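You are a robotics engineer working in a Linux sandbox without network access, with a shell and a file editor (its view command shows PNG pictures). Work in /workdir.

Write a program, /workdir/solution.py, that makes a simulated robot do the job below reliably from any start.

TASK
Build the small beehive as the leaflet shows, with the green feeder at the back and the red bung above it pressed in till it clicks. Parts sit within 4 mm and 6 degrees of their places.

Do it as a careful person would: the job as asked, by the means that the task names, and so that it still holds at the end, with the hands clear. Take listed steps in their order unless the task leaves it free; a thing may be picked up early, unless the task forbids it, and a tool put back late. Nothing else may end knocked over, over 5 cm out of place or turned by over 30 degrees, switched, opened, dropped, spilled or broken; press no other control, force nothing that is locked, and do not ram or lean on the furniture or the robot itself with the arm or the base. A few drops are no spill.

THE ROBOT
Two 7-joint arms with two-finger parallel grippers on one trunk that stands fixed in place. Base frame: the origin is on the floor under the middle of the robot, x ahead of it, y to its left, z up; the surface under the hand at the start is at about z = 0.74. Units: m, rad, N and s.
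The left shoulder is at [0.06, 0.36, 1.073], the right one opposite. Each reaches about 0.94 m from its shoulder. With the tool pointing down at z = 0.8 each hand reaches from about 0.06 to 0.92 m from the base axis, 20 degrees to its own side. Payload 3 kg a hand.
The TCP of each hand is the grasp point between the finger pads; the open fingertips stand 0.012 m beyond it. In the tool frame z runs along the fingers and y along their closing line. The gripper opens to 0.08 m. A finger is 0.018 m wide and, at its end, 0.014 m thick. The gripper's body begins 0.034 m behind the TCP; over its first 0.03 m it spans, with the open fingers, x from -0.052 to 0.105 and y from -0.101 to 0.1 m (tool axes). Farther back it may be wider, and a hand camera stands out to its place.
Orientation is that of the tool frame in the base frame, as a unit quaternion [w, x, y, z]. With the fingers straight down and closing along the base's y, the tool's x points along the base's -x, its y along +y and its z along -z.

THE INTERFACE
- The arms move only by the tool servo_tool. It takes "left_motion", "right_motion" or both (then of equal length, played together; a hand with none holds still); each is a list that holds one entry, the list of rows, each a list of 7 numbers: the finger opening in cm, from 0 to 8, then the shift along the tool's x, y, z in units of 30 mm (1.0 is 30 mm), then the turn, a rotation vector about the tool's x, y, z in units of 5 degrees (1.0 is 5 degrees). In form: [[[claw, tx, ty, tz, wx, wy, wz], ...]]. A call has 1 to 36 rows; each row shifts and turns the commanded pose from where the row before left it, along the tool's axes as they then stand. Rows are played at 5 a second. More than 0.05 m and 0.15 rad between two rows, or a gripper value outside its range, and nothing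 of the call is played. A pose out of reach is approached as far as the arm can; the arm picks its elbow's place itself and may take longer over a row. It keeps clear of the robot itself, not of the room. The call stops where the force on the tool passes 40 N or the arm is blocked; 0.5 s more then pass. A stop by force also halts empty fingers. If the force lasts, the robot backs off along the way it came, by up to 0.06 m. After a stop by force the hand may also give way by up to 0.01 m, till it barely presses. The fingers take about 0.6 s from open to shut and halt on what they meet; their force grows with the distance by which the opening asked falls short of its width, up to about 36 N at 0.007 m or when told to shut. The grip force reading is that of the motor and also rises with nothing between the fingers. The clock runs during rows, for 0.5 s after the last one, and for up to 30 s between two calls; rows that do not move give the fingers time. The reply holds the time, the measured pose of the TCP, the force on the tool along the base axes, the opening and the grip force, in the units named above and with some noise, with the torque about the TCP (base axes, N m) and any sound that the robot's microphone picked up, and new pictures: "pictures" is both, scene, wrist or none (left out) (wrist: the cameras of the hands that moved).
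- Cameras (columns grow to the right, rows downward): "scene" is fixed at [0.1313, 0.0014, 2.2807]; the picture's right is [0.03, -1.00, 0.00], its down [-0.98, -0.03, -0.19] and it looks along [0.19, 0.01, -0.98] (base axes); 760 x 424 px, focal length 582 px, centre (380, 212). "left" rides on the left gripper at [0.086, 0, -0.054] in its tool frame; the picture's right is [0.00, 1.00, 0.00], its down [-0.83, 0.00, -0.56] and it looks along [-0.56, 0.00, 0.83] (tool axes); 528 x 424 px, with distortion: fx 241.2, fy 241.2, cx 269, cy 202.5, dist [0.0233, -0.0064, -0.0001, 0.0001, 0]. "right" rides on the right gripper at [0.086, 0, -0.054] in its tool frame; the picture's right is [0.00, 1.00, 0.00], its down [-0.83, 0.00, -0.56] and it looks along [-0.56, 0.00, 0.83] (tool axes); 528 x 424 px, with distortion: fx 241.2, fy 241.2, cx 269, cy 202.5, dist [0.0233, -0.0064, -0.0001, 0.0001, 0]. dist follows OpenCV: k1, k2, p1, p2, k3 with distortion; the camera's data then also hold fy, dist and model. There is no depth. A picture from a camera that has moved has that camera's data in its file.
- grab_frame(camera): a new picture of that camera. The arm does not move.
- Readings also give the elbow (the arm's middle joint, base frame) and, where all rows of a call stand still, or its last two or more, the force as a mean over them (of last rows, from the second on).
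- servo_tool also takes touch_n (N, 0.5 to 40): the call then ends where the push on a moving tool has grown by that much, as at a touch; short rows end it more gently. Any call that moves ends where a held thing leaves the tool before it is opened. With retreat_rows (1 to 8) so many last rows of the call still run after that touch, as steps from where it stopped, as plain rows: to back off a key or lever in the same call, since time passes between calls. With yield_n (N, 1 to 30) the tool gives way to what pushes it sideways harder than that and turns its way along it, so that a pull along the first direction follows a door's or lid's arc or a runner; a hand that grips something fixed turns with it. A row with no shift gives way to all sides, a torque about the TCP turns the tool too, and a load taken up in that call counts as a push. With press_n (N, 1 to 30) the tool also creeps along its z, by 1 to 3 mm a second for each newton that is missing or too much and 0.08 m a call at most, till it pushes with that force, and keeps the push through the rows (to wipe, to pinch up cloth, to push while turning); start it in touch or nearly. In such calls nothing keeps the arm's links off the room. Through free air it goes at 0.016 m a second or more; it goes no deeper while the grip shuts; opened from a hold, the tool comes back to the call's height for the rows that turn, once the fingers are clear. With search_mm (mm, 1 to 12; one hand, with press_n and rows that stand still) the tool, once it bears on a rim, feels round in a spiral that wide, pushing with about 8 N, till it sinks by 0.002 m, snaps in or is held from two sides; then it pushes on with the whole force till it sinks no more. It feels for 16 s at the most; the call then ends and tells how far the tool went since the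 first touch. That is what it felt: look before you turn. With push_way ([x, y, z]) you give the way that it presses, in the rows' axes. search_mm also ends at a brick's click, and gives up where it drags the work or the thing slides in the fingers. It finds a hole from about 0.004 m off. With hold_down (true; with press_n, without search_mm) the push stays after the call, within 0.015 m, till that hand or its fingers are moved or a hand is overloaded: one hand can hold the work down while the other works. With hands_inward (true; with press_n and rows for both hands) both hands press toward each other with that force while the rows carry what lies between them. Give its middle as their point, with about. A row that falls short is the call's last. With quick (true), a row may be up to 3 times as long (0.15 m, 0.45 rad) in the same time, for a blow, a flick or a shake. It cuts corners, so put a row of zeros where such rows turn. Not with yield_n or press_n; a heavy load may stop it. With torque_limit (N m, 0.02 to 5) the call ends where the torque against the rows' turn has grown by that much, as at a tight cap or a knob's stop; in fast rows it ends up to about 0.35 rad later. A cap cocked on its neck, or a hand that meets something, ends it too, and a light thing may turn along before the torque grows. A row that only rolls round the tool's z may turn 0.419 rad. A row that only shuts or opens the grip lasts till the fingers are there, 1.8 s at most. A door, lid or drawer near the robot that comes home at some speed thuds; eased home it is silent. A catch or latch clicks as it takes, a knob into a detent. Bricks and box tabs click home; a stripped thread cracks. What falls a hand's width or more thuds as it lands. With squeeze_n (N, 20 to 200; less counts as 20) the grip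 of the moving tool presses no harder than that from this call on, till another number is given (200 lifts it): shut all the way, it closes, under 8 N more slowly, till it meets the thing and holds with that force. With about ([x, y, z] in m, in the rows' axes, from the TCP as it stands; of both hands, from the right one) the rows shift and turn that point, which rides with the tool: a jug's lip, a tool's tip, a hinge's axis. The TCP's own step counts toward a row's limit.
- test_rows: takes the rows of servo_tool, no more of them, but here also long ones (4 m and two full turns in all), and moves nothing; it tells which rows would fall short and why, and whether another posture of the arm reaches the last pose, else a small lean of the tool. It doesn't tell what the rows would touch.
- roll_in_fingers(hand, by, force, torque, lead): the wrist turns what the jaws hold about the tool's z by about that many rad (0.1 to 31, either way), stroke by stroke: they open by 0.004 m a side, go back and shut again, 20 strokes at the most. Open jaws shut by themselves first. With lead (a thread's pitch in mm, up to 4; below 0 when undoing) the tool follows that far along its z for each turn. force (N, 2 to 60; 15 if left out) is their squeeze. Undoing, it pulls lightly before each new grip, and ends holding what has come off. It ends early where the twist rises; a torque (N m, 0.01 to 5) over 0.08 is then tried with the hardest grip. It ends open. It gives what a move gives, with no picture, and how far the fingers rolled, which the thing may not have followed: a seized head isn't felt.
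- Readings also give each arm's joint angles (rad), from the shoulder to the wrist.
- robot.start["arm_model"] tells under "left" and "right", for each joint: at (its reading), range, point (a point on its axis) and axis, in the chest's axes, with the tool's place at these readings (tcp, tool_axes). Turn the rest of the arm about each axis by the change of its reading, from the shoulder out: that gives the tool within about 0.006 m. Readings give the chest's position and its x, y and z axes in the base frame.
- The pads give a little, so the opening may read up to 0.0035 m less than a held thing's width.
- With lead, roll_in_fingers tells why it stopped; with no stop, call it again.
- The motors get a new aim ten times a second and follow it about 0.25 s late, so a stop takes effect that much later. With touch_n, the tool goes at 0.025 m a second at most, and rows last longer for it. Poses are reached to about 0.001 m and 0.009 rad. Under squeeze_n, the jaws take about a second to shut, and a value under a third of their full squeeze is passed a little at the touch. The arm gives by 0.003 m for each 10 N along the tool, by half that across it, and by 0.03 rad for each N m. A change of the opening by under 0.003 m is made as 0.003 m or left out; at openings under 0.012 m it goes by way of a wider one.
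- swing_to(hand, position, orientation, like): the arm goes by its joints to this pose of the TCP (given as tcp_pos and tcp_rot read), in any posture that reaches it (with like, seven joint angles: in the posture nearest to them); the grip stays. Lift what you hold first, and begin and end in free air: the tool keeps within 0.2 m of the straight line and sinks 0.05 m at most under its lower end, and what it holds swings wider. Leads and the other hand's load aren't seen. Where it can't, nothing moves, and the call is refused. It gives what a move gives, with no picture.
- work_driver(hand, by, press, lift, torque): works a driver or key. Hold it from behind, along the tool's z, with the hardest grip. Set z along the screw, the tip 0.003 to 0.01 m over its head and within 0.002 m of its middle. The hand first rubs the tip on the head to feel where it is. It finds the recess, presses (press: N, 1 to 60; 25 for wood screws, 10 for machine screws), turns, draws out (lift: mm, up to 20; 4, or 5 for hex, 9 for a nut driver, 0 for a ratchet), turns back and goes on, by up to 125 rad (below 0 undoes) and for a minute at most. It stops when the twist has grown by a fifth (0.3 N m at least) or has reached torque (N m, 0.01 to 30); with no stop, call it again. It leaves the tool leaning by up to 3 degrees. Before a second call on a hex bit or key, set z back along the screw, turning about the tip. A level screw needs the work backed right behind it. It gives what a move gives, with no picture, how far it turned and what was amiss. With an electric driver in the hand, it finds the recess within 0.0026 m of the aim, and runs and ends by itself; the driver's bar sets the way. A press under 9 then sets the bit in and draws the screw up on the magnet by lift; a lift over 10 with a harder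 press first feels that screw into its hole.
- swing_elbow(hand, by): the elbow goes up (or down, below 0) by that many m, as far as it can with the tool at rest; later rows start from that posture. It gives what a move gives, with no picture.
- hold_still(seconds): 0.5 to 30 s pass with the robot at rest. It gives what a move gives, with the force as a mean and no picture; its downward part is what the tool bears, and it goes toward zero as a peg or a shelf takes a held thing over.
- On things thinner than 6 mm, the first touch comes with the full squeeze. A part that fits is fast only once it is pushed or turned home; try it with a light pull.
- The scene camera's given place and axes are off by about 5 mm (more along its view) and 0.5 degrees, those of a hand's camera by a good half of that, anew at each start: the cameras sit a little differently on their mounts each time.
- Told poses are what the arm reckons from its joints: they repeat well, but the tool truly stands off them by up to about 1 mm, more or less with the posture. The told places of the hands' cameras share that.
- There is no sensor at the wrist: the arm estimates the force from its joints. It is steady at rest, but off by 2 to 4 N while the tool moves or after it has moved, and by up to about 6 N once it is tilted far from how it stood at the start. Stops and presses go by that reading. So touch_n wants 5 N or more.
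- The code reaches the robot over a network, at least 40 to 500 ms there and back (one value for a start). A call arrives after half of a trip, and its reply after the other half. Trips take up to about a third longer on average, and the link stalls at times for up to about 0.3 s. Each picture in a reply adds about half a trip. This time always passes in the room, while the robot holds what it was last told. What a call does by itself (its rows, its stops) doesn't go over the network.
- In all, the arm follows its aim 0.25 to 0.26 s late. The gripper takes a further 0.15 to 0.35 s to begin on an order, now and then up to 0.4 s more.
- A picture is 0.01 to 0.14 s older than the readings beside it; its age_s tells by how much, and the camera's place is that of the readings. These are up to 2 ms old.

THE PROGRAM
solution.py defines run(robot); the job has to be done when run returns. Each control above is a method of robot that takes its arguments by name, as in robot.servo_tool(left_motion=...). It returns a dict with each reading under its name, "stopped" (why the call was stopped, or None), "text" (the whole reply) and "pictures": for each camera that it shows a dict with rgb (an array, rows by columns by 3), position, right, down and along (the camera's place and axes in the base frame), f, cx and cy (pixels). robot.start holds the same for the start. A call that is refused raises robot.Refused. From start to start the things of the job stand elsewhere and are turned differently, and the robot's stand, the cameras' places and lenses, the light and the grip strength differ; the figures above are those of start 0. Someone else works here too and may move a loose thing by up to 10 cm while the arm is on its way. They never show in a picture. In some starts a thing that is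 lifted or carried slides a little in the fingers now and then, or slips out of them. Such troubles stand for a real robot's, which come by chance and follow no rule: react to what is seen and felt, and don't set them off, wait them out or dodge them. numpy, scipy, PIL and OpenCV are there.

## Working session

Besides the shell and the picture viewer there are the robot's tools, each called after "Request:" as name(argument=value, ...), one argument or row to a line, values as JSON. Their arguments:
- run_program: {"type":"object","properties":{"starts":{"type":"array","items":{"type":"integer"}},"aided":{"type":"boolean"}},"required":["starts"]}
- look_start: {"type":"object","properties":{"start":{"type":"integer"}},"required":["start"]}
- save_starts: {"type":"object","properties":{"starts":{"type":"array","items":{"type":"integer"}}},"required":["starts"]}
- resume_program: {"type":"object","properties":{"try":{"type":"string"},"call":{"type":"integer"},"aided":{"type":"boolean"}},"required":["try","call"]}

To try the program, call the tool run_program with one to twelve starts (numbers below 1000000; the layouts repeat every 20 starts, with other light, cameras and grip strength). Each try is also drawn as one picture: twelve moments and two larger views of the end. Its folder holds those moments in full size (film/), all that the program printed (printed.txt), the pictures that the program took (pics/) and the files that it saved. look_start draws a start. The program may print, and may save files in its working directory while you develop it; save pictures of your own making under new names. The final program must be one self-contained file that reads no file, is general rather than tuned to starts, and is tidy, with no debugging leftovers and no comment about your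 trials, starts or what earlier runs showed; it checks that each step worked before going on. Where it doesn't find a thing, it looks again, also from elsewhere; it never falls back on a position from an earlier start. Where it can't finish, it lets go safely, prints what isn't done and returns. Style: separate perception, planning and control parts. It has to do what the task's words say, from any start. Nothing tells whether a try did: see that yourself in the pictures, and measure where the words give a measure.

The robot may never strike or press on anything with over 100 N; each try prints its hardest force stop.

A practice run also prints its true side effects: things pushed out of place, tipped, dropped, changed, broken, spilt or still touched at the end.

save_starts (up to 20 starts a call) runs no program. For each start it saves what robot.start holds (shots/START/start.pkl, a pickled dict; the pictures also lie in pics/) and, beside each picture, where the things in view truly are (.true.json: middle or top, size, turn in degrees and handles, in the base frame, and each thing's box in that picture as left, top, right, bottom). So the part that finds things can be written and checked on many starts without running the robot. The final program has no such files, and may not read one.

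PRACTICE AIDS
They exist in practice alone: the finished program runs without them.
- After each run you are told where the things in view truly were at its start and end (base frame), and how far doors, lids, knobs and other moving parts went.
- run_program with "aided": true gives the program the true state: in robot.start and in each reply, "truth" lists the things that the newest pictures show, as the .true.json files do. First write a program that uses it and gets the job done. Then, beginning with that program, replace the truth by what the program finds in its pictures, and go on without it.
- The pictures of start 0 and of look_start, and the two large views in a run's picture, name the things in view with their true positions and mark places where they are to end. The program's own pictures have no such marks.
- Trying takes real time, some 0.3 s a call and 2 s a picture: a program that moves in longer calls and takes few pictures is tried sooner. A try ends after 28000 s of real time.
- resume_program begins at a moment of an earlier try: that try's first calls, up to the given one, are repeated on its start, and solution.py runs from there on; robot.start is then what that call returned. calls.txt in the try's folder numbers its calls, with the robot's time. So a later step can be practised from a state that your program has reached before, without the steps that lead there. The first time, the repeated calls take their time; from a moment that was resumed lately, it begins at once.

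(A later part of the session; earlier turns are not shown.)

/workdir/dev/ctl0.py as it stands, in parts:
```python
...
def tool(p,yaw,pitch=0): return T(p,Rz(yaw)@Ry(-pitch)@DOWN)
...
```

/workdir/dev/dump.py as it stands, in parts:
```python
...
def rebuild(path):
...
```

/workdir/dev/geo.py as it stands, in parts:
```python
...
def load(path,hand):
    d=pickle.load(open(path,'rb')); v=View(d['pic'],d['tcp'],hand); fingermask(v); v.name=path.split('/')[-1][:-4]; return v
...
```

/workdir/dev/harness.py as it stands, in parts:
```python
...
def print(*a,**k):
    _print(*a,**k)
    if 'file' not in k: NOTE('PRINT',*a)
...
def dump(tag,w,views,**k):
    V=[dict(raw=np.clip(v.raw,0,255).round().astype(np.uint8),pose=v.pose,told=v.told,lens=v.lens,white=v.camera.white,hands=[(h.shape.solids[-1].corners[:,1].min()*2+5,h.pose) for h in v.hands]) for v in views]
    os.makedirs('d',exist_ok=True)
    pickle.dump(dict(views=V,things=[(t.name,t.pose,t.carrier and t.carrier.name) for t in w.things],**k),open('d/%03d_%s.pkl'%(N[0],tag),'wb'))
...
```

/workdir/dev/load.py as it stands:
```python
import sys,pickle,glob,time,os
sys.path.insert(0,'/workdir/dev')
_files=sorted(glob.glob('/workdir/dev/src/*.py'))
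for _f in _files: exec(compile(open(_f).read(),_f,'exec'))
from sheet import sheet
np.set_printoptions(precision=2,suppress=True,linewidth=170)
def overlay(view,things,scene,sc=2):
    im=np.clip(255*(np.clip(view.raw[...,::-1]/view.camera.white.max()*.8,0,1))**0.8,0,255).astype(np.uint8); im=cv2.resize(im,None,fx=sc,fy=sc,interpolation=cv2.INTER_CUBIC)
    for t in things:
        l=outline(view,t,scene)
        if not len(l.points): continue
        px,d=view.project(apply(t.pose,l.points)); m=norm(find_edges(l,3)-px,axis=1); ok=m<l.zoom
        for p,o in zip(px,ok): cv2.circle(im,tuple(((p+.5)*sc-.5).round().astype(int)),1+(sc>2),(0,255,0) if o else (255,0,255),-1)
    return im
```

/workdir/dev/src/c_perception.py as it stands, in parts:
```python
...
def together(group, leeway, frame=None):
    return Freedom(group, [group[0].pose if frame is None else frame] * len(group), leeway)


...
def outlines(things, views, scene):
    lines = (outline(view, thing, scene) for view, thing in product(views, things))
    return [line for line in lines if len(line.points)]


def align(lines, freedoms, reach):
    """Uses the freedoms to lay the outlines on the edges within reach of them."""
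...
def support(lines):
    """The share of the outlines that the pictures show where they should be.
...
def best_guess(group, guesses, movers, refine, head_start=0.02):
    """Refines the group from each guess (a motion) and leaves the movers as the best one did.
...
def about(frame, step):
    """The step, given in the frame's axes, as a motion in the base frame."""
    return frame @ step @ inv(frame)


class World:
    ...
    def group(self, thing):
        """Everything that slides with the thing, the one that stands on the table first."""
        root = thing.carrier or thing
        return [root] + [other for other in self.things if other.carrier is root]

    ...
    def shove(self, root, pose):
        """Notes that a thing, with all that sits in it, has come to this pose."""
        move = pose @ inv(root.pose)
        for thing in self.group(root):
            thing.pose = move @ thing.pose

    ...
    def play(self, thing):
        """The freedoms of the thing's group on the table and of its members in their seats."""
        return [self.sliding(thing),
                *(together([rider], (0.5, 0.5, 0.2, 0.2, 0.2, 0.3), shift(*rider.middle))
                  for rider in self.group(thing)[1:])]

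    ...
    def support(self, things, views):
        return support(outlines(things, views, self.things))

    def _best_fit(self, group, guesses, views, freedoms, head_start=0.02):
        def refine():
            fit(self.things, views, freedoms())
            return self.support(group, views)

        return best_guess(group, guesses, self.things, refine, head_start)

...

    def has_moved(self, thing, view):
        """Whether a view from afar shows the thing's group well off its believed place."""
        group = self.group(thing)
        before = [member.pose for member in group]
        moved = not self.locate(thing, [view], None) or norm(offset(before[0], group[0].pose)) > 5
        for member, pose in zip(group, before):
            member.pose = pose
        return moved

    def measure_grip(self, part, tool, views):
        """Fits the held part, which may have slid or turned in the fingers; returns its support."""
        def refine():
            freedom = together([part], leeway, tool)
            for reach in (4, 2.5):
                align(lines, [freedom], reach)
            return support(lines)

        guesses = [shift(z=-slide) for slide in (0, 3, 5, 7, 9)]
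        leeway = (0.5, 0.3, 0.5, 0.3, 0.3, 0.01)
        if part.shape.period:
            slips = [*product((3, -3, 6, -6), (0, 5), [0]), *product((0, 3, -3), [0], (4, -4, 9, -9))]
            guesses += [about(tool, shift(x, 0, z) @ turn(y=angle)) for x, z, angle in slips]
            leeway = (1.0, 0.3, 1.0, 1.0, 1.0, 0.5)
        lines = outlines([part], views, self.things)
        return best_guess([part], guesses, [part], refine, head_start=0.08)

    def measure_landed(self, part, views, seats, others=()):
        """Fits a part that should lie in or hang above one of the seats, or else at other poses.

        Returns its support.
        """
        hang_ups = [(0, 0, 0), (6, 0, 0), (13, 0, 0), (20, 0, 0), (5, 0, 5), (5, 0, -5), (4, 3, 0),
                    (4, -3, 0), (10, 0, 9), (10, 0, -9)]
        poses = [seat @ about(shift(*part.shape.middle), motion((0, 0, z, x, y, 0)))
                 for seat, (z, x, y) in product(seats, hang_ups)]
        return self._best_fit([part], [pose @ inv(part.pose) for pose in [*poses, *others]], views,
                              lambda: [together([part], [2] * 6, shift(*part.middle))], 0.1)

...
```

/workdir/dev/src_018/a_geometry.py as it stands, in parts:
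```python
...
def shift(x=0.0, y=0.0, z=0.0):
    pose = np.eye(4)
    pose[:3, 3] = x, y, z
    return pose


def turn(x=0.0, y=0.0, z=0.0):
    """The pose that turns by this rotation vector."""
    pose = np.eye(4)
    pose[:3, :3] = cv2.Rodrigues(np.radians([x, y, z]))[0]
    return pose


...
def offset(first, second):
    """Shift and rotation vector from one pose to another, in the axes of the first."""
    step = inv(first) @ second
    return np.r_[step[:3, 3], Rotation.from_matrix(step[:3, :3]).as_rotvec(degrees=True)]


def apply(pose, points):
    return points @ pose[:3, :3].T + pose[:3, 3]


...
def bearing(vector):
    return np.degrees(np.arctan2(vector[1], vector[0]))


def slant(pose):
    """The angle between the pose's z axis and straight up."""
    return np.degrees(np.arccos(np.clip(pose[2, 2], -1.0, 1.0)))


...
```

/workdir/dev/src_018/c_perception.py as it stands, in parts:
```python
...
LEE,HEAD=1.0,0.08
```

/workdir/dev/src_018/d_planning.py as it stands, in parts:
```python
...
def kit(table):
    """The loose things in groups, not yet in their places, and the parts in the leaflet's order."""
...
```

View /workdir/v/a.png

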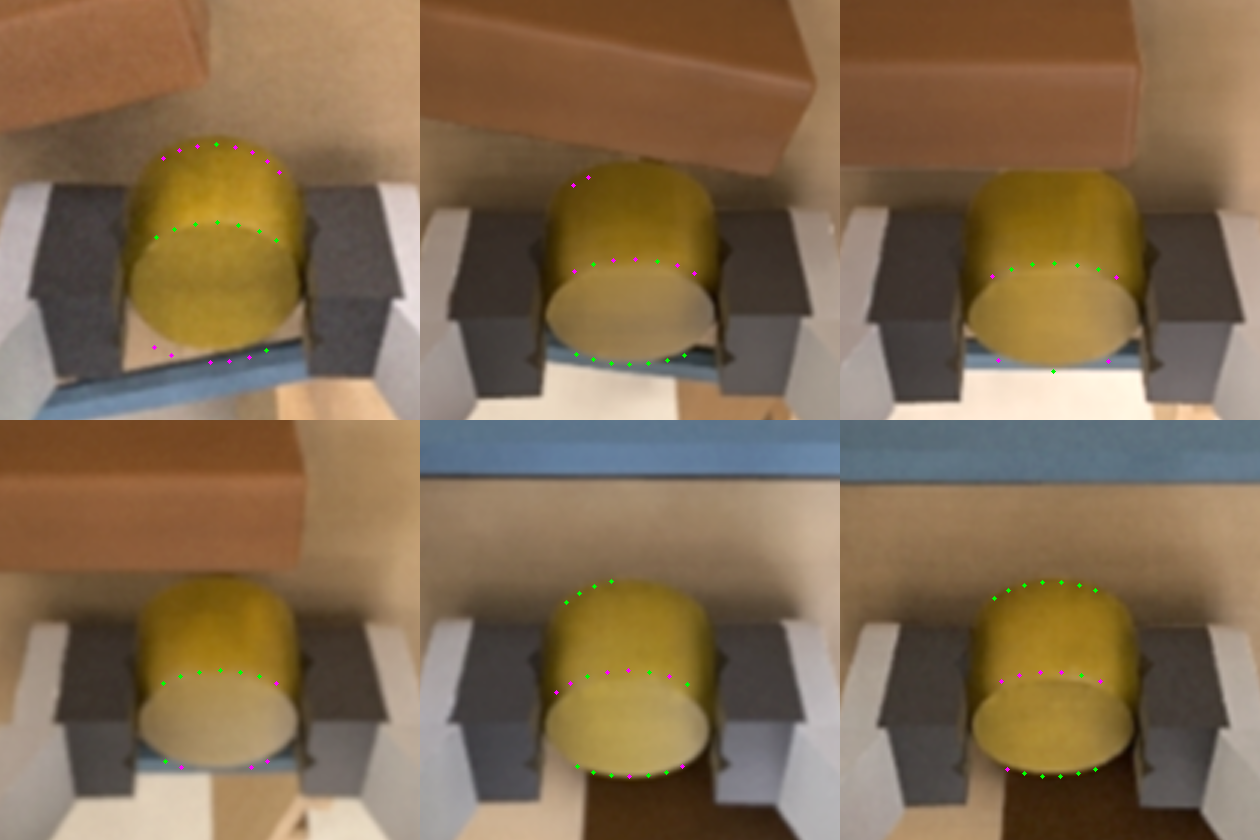

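```bash
cd /workdir; cat > dev/t_inhand.py <<'E'
"""t_inhand.py runs... : believed vs true pose of held parts at each measure_grip; true slide since the grip"""
import sys; _a=sys.argv[1:]; __name__='x'
exec(open('/workdir/dev/dump.py').read())
M={'floor':'hive floor','body':'hive body','feeder':'frame feeder','bung':'feed bung','roof':'hive roof'}
np.set_printoptions(precision=1); E={}
for run in _a:
    H={h[0]:h for h in pickle.load(open(run+'/hist.pkl','rb'))}; first=None
    for f in sorted(glob.glob(run+'/d/*_held.pkl')):
        n=int(os.path.basename(f)[:3]); d=pickle.load(open(f,'rb')); nm,p,_=d['things'][d['i']]; tool=d['tool']
        sh=next(t for g in kit(740.)[0] for t in g if t.name==nm).shape if nm not in E else E[nm]; E[nm]=sh
        mid=apply(p,sh.middle); T=[x for k in (n-1,n) for x in H[k][2].get('truth',[]) if x['name']==M.get(nm,nm)]
        if not T: continue
        tr=min(T,key=lambda x:norm(np.array(x['centre'])*1000-mid)); c=np.array(tr['centre'])*1000
        level=tool[:3,:3]@turn(y=0)[:3,:3]; X=np.cross([0,0,1.],tool[:3,1]); X/=norm(X); A=np.c_[X,np.cross([0,0,1.],X),[0,0,1.]]
        rel=(c-tool[:3,3])@A
        if not H[n][3]: first=rel; tag='close'
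        else: tag='held '
        err=(mid-c)@A; err[2]-={'roof':-1,'body':.6}.get(nm,0)
        sl=rel-first if first is not None else rel*0
        if abs(err).max()>1.9 or abs(slant(p)-tr.get('tilt',0))>1.9 or abs(sl).max()>1.9 or tr.get('tilt',0)>1: print(run[-7:],n,tag,nm,'pitch %d'%(180-slant(tool)),'true slide',sl,'tilt',tr.get('tilt',0),'| err',err,'tilt %.1f'%slant(p))
E
python dev/t_inhand.py runs/018_start*
```

```text
_start0 204 held  comb frame pitch 0 true slide [ 0.1  2.2 -0.5] tilt 0 | err [-0.5 -0.8  1.2] tilt 0.2
_start1 94 close feeder pitch 0 true slide [0. 0. 0.] tilt 0 | err [ 3.9  0.2 -0.3] tilt 3.7
_start1 357 held  roof pitch 0 true slide [-0.3  0.5 -3. ] tilt 0 | err [-1.  -0.6  0.9] tilt 0.4
_start1 362 held  roof pitch 0 true slide [-0.9  0.2 -2.5] tilt 0 | err [-0.2 -0.4  0.3] tilt 0.1
start10 236 held  crown board pitch 0 true slide [-0.3 -0.1 -4.9] tilt 0 | err [-1.9  0.1  0.5] tilt 0.6
start10 241 held  crown board pitch 0 true slide [-0.7 -0.1 -5.9] tilt 0 | err [-1.6  0.2  1.3] tilt 0.1
start11 269 held  bung pitch 12 true slide [-0.1  0.5 -0.5] tilt 6 | err [-0.8  0.4  0.9] tilt 0.3
start12 52 held  entrance block pitch 0 true slide [-0.6 -0.3 -0.2] tilt 0 | err [ 1.   0.3 -1.3] tilt 3.1
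start12 101 close feeder pitch 0 true slide [0. 0. 0.] tilt 0 | err [ 1.7  0.2 -3.2] tilt 2.6
start12 180 close comb frame pitch 11 true slide [0. 0. 0.] tilt 0 | err [-2.   0.7  0.1] tilt 0.3
start12 185 held  comb frame pitch 12 true slide [-0.3 -0.1  0.8] tilt 1 | err [-2.4  0.3 -0.5] tilt 0.8
start12 188 held  comb frame pitch 11 true slide [ 0.2  0.7 -0. ] tilt 0 | err [-2.5 -0.1  0. ] tilt 0.2
start12 335 held  roof pitch 11 true slide [ 0.7  0.1 -0.1] tilt 0 | err [-5.6  0.5  0.5] tilt 0.3
start12 339 held  roof pitch 11 true slide [-0.1 -0.  -0.7] tilt 2 | err [-6.1  0.3  1.4] tilt 1.7
start12 342 held  roof pitch 9 true slide [ 1.   0.1 -0.3] tilt 0 | err [-5.9  0.4  0.5] tilt 0.3
start12 346 held  roof pitch 9 true slide [-0.2  0.3  0. ] tilt 2 | err [-6.  -0.1  0.6] tilt 1.9
start12 349 held  roof pitch 7 true slide [ 0.5 -0.  -0.8] tilt 0 | err [-5.4  0.1  1.1] tilt 0.2
start12 353 held  roof pitch 7 true slide [-0.4  1.  -0.2] tilt 2 | err [-5.8 -0.6  0.8] tilt 2.0
start12 356 held  roof pitch 5 true slide [ 0.6 -0.2 -0.1] tilt 0 | err [-5.4  0.2  0.7] tilt 0.3
start12 360 held  roof pitch 5 true slide [ 0.2  0.6 -0.6] tilt 2 | err [-6.  -0.5  1.2] tilt 1.6
start12 363 held  roof pitch 4 true slide [0.9 0.8 0.1] tilt 0 | err [-5.5 -0.5  0.5] tilt 0.3
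start12 369 held  roof pitch 4 true slide [-0.5 -0.2  0. ] tilt 3 | err [-5.9  0.1  0.5] tilt 2.6
start12 373 held  roof pitch 1 true slide [ 0.1  0.2 -0.2] tilt 1 | err [-5.5  0.   0.6] tilt 1.3
start17 50 held  entrance block pitch 0 true slide [ 0.3 -0.   0.1] tilt 0 | err [ 1.7  0.6 -1.1] tilt 3.7
start17 145 close comb frame pitch 0 true slide [0. 0. 0.] tilt 0 | err [ 1.7  0.1 -1.4] tilt 2.4
start17 198 held  comb frame pitch 24 true slide [-0.8  0.2  0.1] tilt 1 | err [-3.9  0.1 -2.5] tilt 1.2
start17 203 held  comb frame pitch 25 true slide [-0.4 -0.4 -0.1] tilt 0 | err [-4.3 -0.2 -1.4] tilt 0.5
start17 208 held  comb frame pitch 25 true slide [ 0.  -0.6  0.5] tilt 1 | err [-4.2  0.6 -1.2] tilt 0.7
start17 213 held  comb frame pitch 26 true slide [-0.9 -0.5  0.3] tilt 0 | err [-5.4  0.3  2. ] tilt 2.3
start17 218 held  comb frame pitch 24 true slide [ 0.3 -0.8 -0.2] tilt 1 | err [-4.   0.3 -0.6] tilt 0.6
start17 223 held  comb frame pitch 24 true slide [ 0.3 -0.5 -0.2] tilt 1 | err [-3.5  0.2 -0.1] tilt 0.4
start17 226 held  comb frame pitch 25 true slide [ 0.3 -0.4 -0.9] tilt 2 | err [-3.1 -0.1 -0.3] tilt 0.8
start17 255 held  crown board pitch 0 true slide [ 0.9  0.1 -0.3] tilt 2 | err [-0.2  0.   0.4] tilt 2.0
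start17 320 close queen cage pitch 0 true slide [0. 0. 0.] tilt 2 | err [-0.2  0.3  0.2] tilt 0.5
start17 326 held  queen cage pitch 0 true slide [-1.2 -0.3 -1.2] tilt 2 | err [1.2 0.4 1.2] tilt 0.6
start17 354 held  roof pitch 11 true slide [ 0.2  0.9 -1.2] tilt 0 | err [ 0.4 -1.5  1.9] tilt 0.3
start17 358 held  roof pitch 11 true slide [ 0.5  1.  -1.3] tilt 0 | err [ 0.3 -1.9  2.3] tilt 0.0
_start2 104 held  feeder pitch 0 true slide [ 1.   0.7 -3. ] tilt 1 | err [-1.7  0.6  2.7] tilt 0.5
_start2 142 held  comb frame pitch 0 true slide [-0.3  1.  -6.6] tilt 1 | err [-1.3  0.2  0.7] tilt 0.7
_start2 145 held  comb frame pitch 0 true slide [ 0.4  1.8 -6.2] tilt 0 | err [-1.7 -0.7  0.8] tilt 0.2
_start2 365 held  roof pitch 0 true slide [-0.8 -0.7 -0.6] tilt 0 | err [-0.6  0.4  2.1] tilt 0.1
_start4 145 held  comb frame pitch 12 true slide [ 1.  -0.2  0. ] tilt 1 | err [-3.1 -0.1  1. ] tilt 3.4
_start4 148 held  comb frame pitch 15 true slide [ 1.5 -0.5  0.5] tilt 2 | err [-0.6  0.1  0.5] tilt 0.3
_start5 148 held  comb frame pitch 0 true slide [ 0.6 -0.3 -5.4] tilt 1 | err [-1.1  0.5  1. ] tilt 1.1
_start5 151 held  comb frame pitch 1 true slide [ 0.9 -0.3 -5.3] tilt 0 | err [-0.6  0.3  0.5] tilt 0.2
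_start5 232 held  crown board pitch 0 true slide [0.8 1.3 0.1] tilt 0 | err [-2.4 -0.4 -0.1] tilt 0.1
_start6 47 held  entrance block pitch 0 true slide [-0.7 -0.5  0.2] tilt 0 | err [ 8.   0.8 -0.7] tilt 0.5
_start6 52 held  entrance block pitch 0 true slide [-1.  -0.5 -0.3] tilt 2 | err [-0.1  0.6 -0.9] tilt 1.0
_start6 153 held  comb frame pitch 0 true slide [-0.2 -0.6 -3.4] tilt 1 | err [-1.   0.3  1.2] tilt 1.2
_start6 158 held  comb frame pitch 1 true slide [ 0.4 -0.7 -3.4] tilt 0 | err [-1.3  0.6  0.6] tilt 0.9
_start6 161 held  comb frame pitch 1 true slide [ 0.2 -0.4 -3.7] tilt 0 | err [-0.8  0.1  0.7] tilt 0.5
_start6 201 held  comb frame pitch 0 true slide [ 0.1  1.4 -0. ] tilt 2 | err [-0.9  0.  -0.2] tilt 1.7
_start6 352 held  roof pitch 0 true slide [ 0.   0.3 -4.4] tilt 0 | err [0.5 0.1 0.4] tilt 0.4
_start6 357 held  roof pitch 0 true slide [ 0.2  0.5 -4.2] tilt 0 | err [ 0.1 -0.6  0. ] tilt 0.1
_start8 56 held  entrance block pitch 0 true slide [ 0.1  0.1 -0.2] tilt 1 | err [-3.2 -0.2 -0.3] tilt 0.9
_start8 255 held  comb frame pitch 12 true slide [-0.9 -0.5  0.5] tilt 0 | err [ 8.4  0.2 -0.5] tilt 8.4
_start8 257 held  comb frame pitch 3 true slide [-7.1 -0.2  0.9] tilt 9 | err [ 3.7 -0.1 -1.6] tilt 2.6
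_start8 261 held  comb frame pitch 6 true slide [-5.1 -0.1  0.8] tilt 7 | err [ 4.6  0.1 -1.3] tilt 0.6
_start8 265 held  comb frame pitch 7 true slide [-5.5 -0.8  0.3] tilt 7 | err [-1.2 -0.3  0.2] tilt 8.1
_start8 267 held  comb frame pitch 15 true slide [0.8 0.4 0.1] tilt 2 | err [-1.4 -1.  -0.1] tilt 0.1
```

```bash
cd /workdir; cat > dev/margins.py <<'E'
import sys,re,collections,numpy as np
S=collections.defaultdict(list)
for run in sys.argv[1:]:
    cur='';low=False
    for l in open(run+'/log.txt'):
        m=re.match(r'\s*(\d+)\s+\d+\s+(plan|locate|held|hive|landed|lowered) (\D+?) (?:True |False )?([\d.]+|\(|\[|None)',l)
        if not m: continue
        n,k,nm,v=m.groups()
        if k=='plan': cur=nm; continue
        if k=='lowered': low=int(n); continue
        if k=='held' and low and int(n)==low+1: continue
        S[(k,nm+('/'+cur if nm=='floor' else ''))].append((float(v),run[-7:].strip('_')+':'+n))
for k in sorted(S): v=sorted(S[k]); print(*k,len(v),'med %.2f'%np.median([x[0] for x in v]),*['%.2f(%s)'%x for x in v[:3]])
E
python dev/margins.py runs/018_start*
```

```text
held body 26 med 0.83 0.65(start3:135) 0.66(start17:69) 0.67(start10:70)
held bung 24 med 0.81 0.66(start5:255) 0.71(start11:266) 0.73(start12:264)
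held comb frame 113 med 0.87 0.57(start2:228) 0.61(start2:210) 0.62(start12:204)
held crown board 26 med 0.82 0.67(start0:223) 0.70(start10:236) 0.70(start4:250)
held entrance block 29 med 0.91 0.83(start6:47) 0.85(start4:63) 0.85(start4:68)
held feeder 24 med 0.87 0.75(start0:95) 0.77(start8:148) 0.78(start11:102)
held frame stand 2 med 0.84 0.84(start10:190) 0.84(start10:357)
held queen cage 24 med 0.63 0.54(start11:308) 0.54(start17:326) 0.56(start12:301)
held roof 29 med 0.90 0.85(start12:356) 0.85(start6:347) 0.87(start6:352)
hive floor/body 26 med 0.78 0.67(start0:86) 0.72(start10:86) 0.73(start11:93)
hive floor/bung 36 med 0.88 0.76(start8:324) 0.77(start11:266) 0.77(start4:278)
hive floor/comb frame 110 med 0.76 0.64(start0:123) 0.64(start0:177) 0.65(start0:147)
hive floor/crown board 25 med 0.84 0.73(start2:245) 0.75(start8:281) 0.76(start0:212)
hive floor/entrance block 28 med 0.82 0.76(start0:59) 0.77(start2:49) 0.78(start1:58)
hive floor/feeder 24 med 0.73 0.59(start4:122) 0.63(start10:100) 0.63(start11:107)
hive floor/queen cage 23 med 0.86 0.79(start0:328) 0.79(start11:308) 0.79(start4:322)
hive floor/roof 23 med 0.86 0.74(start11:321) 0.76(start11:347) 0.78(start0:331)
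landed body 16 med 0.81 0.28(start8:81) 0.31(start3:97) 0.73(start3:124)
landed bung 25 med 0.93 0.87(start3:331) 0.89(start11:275) 0.90(start10:291)
landed comb frame 51 med 0.85 0.69(start2:219) 0.71(start6:187) 0.77(start12:171)
landed crown board 13 med 0.89 0.86(start10:247) 0.86(start4:262) 0.87(start11:251)
landed entrance block 12 med 0.82 0.63(start8:64) 0.72(start4:79) 0.78(start11:58)
landed feeder 12 med 0.92 0.81(start12:116) 0.83(start17:110) 0.84(start1:110)
landed queen cage 13 med 0.81 0.72(start17:337) 0.74(start12:318) 0.74(start1:338)
landed roof 12 med 0.92 0.75(start11:347) 0.83(start12:385) 0.86(start17:365)
locate body 15 med 0.73 0.62(start17:62) 0.67(start5:63) 0.68(start2:64)
locate bung 14 med 0.88 0.83(start11:254) 0.84(start0:244) 0.85(start1:263)
locate cage block 3 med 0.90 0.84(start1:312) 0.90(start0:261) 0.91(start1:230)
locate comb frame 51 med 0.77 0.69(start10:159) 0.70(start10:197) 0.71(start4:184)
locate crown board 13 med 0.88 0.67(start0:216) 0.84(start12:224) 0.84(start8:284)
locate entrance block 13 med 0.81 0.78(start2:37) 0.80(start10:36) 0.80(start12:37)
locate feeder 12 med 0.68 0.65(start11:95) 0.66(start10:88) 0.66(start2:89)
locate floor/body 13 med 0.62 0.50(start0:76) 0.56(start6:82) 0.57(start11:83)
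locate floor/comb frame 1 med 0.79 0.79(start2:219)
locate floor/crown board 13 med 0.64 0.60(start17:259) 0.61(start12:238) 0.61(start3:297)
locate floor/queen cage 1 med 0.81 0.81(start3:381)
locate floor/roof 18 med 0.67 0.53(start12:336) 0.55(start12:343) 0.57(start12:370)
locate frame stand 5 med 0.66 0.62(start2:219) 0.64(start10:183) 0.66(start6:187)
locate queen cage 14 med 0.62 0.51(start1:304) 0.53(start12:294) 0.53(start1:315)
locate roof 13 med 0.87 0.70(start1:230) 0.83(start10:324) 0.84(start11:324)
```

```bash
cd /workdir; cat > dev/t_moved.py <<'E'
import sys; _a=sys.argv[1:]; __name__='x'
exec(open('/workdir/dev/dump.py').read())
rng=np.random.default_rng(0); R=[]
for f in sorted(glob.glob('/workdir/runs/018_start*/d/*_loc.pkl')):
    d=pickle.load(open(f,'rb'))
    if d['things'][d['i']][0]!='floor' or len(d['views'])>1: continue
    w,V,t,d=rebuild(f); p=t.pose; s0=w.support(w.group(t),V); row=[s0]
    for dist in (10,20,45,80):
        a=rng.uniform(0,6.3); w.shove(t,shift(dist*np.cos(a),dist*np.sin(a))@p@turn(z=rng.normal(0,3))); q=t.pose
        s=w._best_fit(w.group(t),[np.eye(4)],V,lambda:w.play(t)); row.append(s if norm(offset(q,t.pose))<5 else 0)
    R.append(row)
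R=np.array(R); print(len(R),R.min(0),R.max(0),np.percentile(R,90,axis=0))
# long-axis shifts after closing
R={}
for f in sorted(glob.glob('/workdir/runs/018_start*/d/*_held.pkl')):
    run=os.path.dirname(os.path.dirname(f)); n=int(os.path.basename(f)[:3])
    if not any(os.path.exists('%s/d/%03d_loc.pkl'%(run,n-k)) for k in (7,8)): continue
    w,V,t,d=rebuild(f); p=d['before'][d['i']]; row=[]
    if not t.shape.period: continue
    for x in (0,20,-20,45,-45,80,-80):
        t.pose=shift(*x*d['tool'][:3,0]*[1,1,0])@p; fr=together([t],(.5,.3,.7,.5,.5,.3),d['tool']); L=outlines([t],V,w.things)
        for r in(4,2.5): align(L,[fr],r)
        row.append(support(L))
    R.setdefault(t.name,[]).append(row)
for k,v in R.items(): v=np.array(v); print(k,len(v),'min0 %.2f'%v[:,0].min(),'med',np.median(v,0))
E
python dev/t_moved.py
```

```text
43 [0.47 0.   0.   0.   0.  ] [0.79 0.   0.   0.15 0.13] [0.72 0.   0.   0.   0.05]
entrance block 13 min0 0.85 med [0.91 0.41 0.46 0.44 0.21 0.46 0.07]
body 13 min0 0.66 med [0.73 0.49 0.39 0.48 0.26 0.45 0.16]
feeder 12 min0 0.73 med [0.82 0.48 0.47 0.37 0.32 0.32 0.27]
comb frame 51 min0 0.49 med [0.87 0.49 0.34 0.45 0.04 0.46 0.02]
crown board 13 min0 0.62 med [0.84 0.45 0.4  0.39 0.35 0.39 0.3 ]
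roof 12 min0 0.85 med [0.9  0.9  0.9  0.75 0.4  0.64 0.32]
frame stand 2 min0 0.85 med [0.85 0.5  0.29 0.38 0.2  0.39 0.11]
```

```bash
cd /workdir; python - <<'E'
p='dev/src/c_perception.py'; s=open(p).read()
a=s.index('    def has_moved('); b=s.index('    def measure_landed(')
s=s[:a]+'''    def has_moved(self, thing, view):
        """Whether a view from afar shows the thing's group well off its believed place."""
        group = self.group(thing)
        before = [member.pose for member in group]
        shown = self._best_fit(group, [np.eye(4)], [view], lambda: self.play(thing))
        moved = shown < 0.25 or norm(offset(before[0], group[0].pose)) > 6
        for member, pose in zip(group, before):
            member.pose = pose
        return moved

    def measure_grip(self, part, tool, views, slips=(), turns=()):
        """Fits the held part, which may have slid down in the fingers; returns its support.

        It may also lie further along between them by one of the slips, or have one of the turns.
        """
        def refine():
            freedom = together([part], leeway, tool)
            for reach in (4, 2.5):
                align(lines, [freedom], reach)
            return support(lines)

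        lengthwise = turn(z=bearing(tool[:2, 1]) - 90)[:3, 0]
        guesses = [*(shift(z=-slide) for slide in (0, 3, 5, 7, 9)),
                   *(shift(*slip * lengthwise) for slip in slips),
                   *(about(tool, turn(y=angle)) for angle in turns)]
        leeway = (LX, 0.3, 0.5, 0.3, 1.0 if turns else LP, 0.3 if part.shape.period else 0.01)
        lines = outlines([part], views, self.things)
        return best_guess([part], guesses, [part], refine, head_start=HEAD)

'''+s[b:]
s+='LX,LP,HEAD=.3,.2,.1\n'
open(p,'w').write(s)
E
cat > dev/t_own.py <<'E'
"""in-hand fit at the first line-up, error against truth in level tool axes, for several settings"""
import sys; _a=sys.argv[1:]; __name__='x'
exec(open('/workdir/dev/dump.py').read())
M={'floor':'hive floor','body':'hive body','feeder':'frame feeder','bung':'feed bung','roof':'hive roof'}
np.set_printoptions(precision=1); D=[]
for run in _a[1:]:
    H={h[0]:h for h in pickle.load(open(run+'/hist.pkl','rb'))}; fresh=False
    for f in sorted(glob.glob(run+'/d/*_held.pkl')):
        n=int(os.path.basename(f)[:3])
        if not H[n][3]: fresh=True; continue
        if not fresh: continue
        fresh=False; w,V,t,d=rebuild(f); tool=d['tool']
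        T=[x for k in (n-1,n) for x in H[k][2].get('truth',[]) if x['name']==M.get(t.name,t.name)]
        if T: tr=min(T,key=lambda x:norm(np.array(x['centre'])*1000-t.middle)); D.append((w,V,t,d['before'][d['i']],tool,np.array(tr['centre'])*1000,tr.get('tilt',0),f))
for setting in _a[0].split(';'):
    if setting!='none': LX,LP,HEAD=eval(setting)
    res={}
    for w,V,t,p,tool,c,tilt,f in D:
        t.pose=p; s=1 if setting=='none' else w.measure_grip(t,tool,V)
        X=turn(z=bearing(tool[:2,1])-90)[:3,:3]
        res.setdefault(t.name,[]).append([*((t.middle-c)@X),slant(t.pose),s])
    print(setting)
    for k,v in res.items():
        v=np.array(v); print('  %-15s'%k,len(v),'mean',v.mean(0)[:4],'sd',v.std(0)[:4],'max',abs(v).max(0)[:4],'sup %.2f'%v[:,4].min())
E
python dev/t_own.py 'none;.3,.2,.1;.15,.1,.1;.6,.3,.1' runs/018_start*
```

```text
none
  entrance block  12 mean [ 0.6  0.1 -0.2  0.2] sd [0.7 0.4 0.4 0.1] max [1.7 0.8 0.9 0.4] sup 1.00
  body            12 mean [ 0.7 -0.1  0.5  0.2] sd [0.6 0.6 0.5 0.1] max [1.5 0.9 1.6 0.4] sup 1.00
  feeder          12 mean [ 0.3 -0.   0.4  0.2] sd [0.6 0.3 0.5 0.1] max [1.1 0.6 1.4 0.5] sup 1.00
  comb frame      48 mean [0.5 0.  0.4 0.2] sd [0.7 0.4 1.5 0.1] max [2.  1.2 7.5 0.4] sup 1.00
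  crown board     12 mean [0.5 0.1 0.3 0.2] sd [0.4 0.4 1.5 0.1] max [1.  0.9 4.8 0.4] sup 1.00
  bung            12 mean [-0.4  0.1 -0.4  0.2] sd [0.8 0.4 0.5 0.1] max [1.8 0.8 1.  0.5] sup 1.00
  queen cage      12 mean [-0.3 -0.2 -0.3  0.2] sd [0.7 0.4 0.7 0.1] max [1.8 1.3 1.2 0.4] sup 1.00
  roof            12 mean [-0.1 -0.2  0.1  0.3] sd [0.6 0.3 1.3 0.1] max [1.3 0.8 3.1 0.5] sup 1.00
.3,.2,.1
  entrance block  12 mean [ 0.6  0.1 -0.4  0.2] sd [0.7 0.5 0.9 0.1] max [1.7 0.8 3.2 0.4] sup 0.72
  body            12 mean [0.8 0.1 0.5 0.3] sd [0.6 0.6 0.5 0.1] max [1.8 1.4 1.6 0.5] sup 0.80
  feeder          12 mean [0.5 0.1 0.4 0.2] sd [0.5 0.4 0.4 0.1] max [1.3 0.8 1.4 0.4] sup 0.82
  comb frame      48 mean [ 0.7 -0.   0.1  0.2] sd [0.6 0.4 0.9 0.1] max [2.1 1.  3.7 0.6] sup 0.69
  crown board     12 mean [0.7 0.1 0.5 0.2] sd [0.5 0.3 0.4 0.1] max [1.4 0.7 1.2 0.4] sup 0.67
  bung            12 mean [-0.   0.1  0.3  0.3] sd [0.7 0.4 0.6 0.1] max [1.4 0.9 1.2 0.5] sup 0.67
  queen cage      12 mean [-0.3 -0.  -0.6  0.2] sd [0.7 0.3 0.8 0.1] max [1.7 0.6 2.4 0.7] sup 0.56
  roof            12 mean [-0.1 -0.  -0.1  0.3] sd [0.6 0.6 0.6 0.1] max [1.3 1.5 1.  0.5] sup 0.82
.15,.1,.1
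  entrance block  12 mean [ 0.7  0.1 -0.5  0.2] sd [0.7 0.5 1.  0.1] max [1.7 0.8 2.9 0.4] sup 0.62
  body            12 mean [0.8 0.1 0.5 0.2] sd [0.6 0.6 0.5 0.1] max [1.8 1.3 1.4 0.4] sup 0.79
  feeder          12 mean [0.4 0.1 0.4 0.2] sd [0.6 0.4 0.4 0.1] max [1.2 0.8 1.4 0.3] sup 0.75
  comb frame      48 mean [ 0.5 -0.  -0.1  0.2] sd [0.6 0.4 1.2 0.1] max [1.9 1.  4.6 0.6] sup 0.55
  crown board     12 mean [0.6 0.1 0.5 0.2] sd [0.4 0.3 0.4 0.1] max [1.3 0.7 1.1 0.4] sup 0.66
  bung            12 mean [-0.2  0.1  0.4  0.3] sd [0.8 0.4 0.7 0.1] max [1.7 0.9 1.4 0.5] sup 0.67
  queen cage      12 mean [-0.3 -0.  -0.4  0.2] sd [0.7 0.3 0.6 0.1] max [1.8 0.7 1.2 0.7] sup 0.46
  roof            12 mean [-0.1 -0.  -0.1  0.3] sd [0.6 0.6 0.6 0.1] max [1.3 1.5 1.  0.5] sup 0.82
.6,.3,.1
  entrance block  12 mean [ 0.6  0.1 -0.2  0.2] sd [0.8 0.5 0.4 0.1] max [1.7 0.8 0.8 0.4] sup 0.72
  body            12 mean [0.8 0.1 0.5 0.3] sd [0.6 0.6 0.5 0.1] max [1.8 1.4 1.6 0.5] sup 0.80
  feeder          12 mean [0.7 0.1 0.3 0.2] sd [0.5 0.4 0.5 0.1] max [1.3 0.8 1.4 0.5] sup 0.84
  comb frame      48 mean [ 0.7 -0.   0.1  0.3] sd [0.6 0.4 0.7 0.2] max [2.3 1.  2.9 0.8] sup 0.69
  crown board     12 mean [0.7 0.1 0.5 0.2] sd [0.5 0.3 0.4 0.1] max [1.5 0.7 1.2 0.4] sup 0.66
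  bung            12 mean [ 0.4  0.1 -0.   0.3] sd [0.7 0.5 0.5 0.1] max [1.8 0.9 0.9 0.5] sup 0.68
  queen cage      12 mean [-0.3 -0.  -0.3  0.3] sd [0.8 0.3 0.6 0.1] max [1.7 0.7 1.5 0.7] sup 0.49
  roof            12 mean [-0.1 -0.  -0.1  0.3] sd [0.6 0.6 0.6 0.1] max [1.3 1.5 1.  0.5] sup 0.81
```

```bash
cd /workdir; python - <<'E'
p='dev/src/c_perception.py'; s=open(p).read()
s=s.replace('LX,LP,HEAD=.3,.2,.1\n','').replace('(LX, 0.3, 0.5, 0.3, 1.0 if turns else LP,','(0.6, 0.3, 0.5, 0.3, 1.0 if turns else 0.3,').replace('head_start=HEAD','head_start=0.1')
open(p,'w').write(s)
E
cat > dev/t_moved.py <<'E'
import sys; _a=sys.argv[1:]; __name__='x'
exec(open('/workdir/dev/dump.py').read())
R={}; t0=time.time()
for f in sorted(glob.glob('/workdir/runs/018_start*/d/*_held.pkl')):
    run=os.path.dirname(os.path.dirname(f)); n=int(os.path.basename(f)[:3])
    if not any(os.path.exists('%s/d/%03d_loc.pkl'%(run,n-k)) for k in (7,8)): continue
    w,V,t,d=rebuild(f); p=d['before'][d['i']]; row=[]; X=turn(z=bearing(d['tool'][:2,1])-90)[:3,0]
    if not t.shape.period: continue
    for x in (0,47,-47,70,-70):
        t.pose=q=shift(*x*X)@p; s=w.measure_grip(t,d['tool'],V,slips=[k*a for k in range(20,100,4) for a in(1,-1)])
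        row.append(abs((t.pose-q)[:3,3]@X)>8 or s<.4)
    R.setdefault(t.name,[]).append(row)
for k,v in R.items(): v=np.array(v); print(k,len(v),v.mean(0))
print((time.time()-t0)/5/sum(map(len,R.values())))
E
python dev/t_moved.py
```

```text
entrance block 13 [0. 1. 1. 1. 1.]
body 13 [0.   1.   1.   1.   0.15]
feeder 12 [0.   1.   1.   0.83 1.  ]
comb frame 51 [0.02 0.96 1.   1.   0.9 ]
crown board 13 [0.   0.92 1.   0.92 1.  ]
roof 12 [0.   0.75 0.17 1.   0.17]
frame stand 2 [0. 1. 1. 1. 1.]
0.2586771611509652
```

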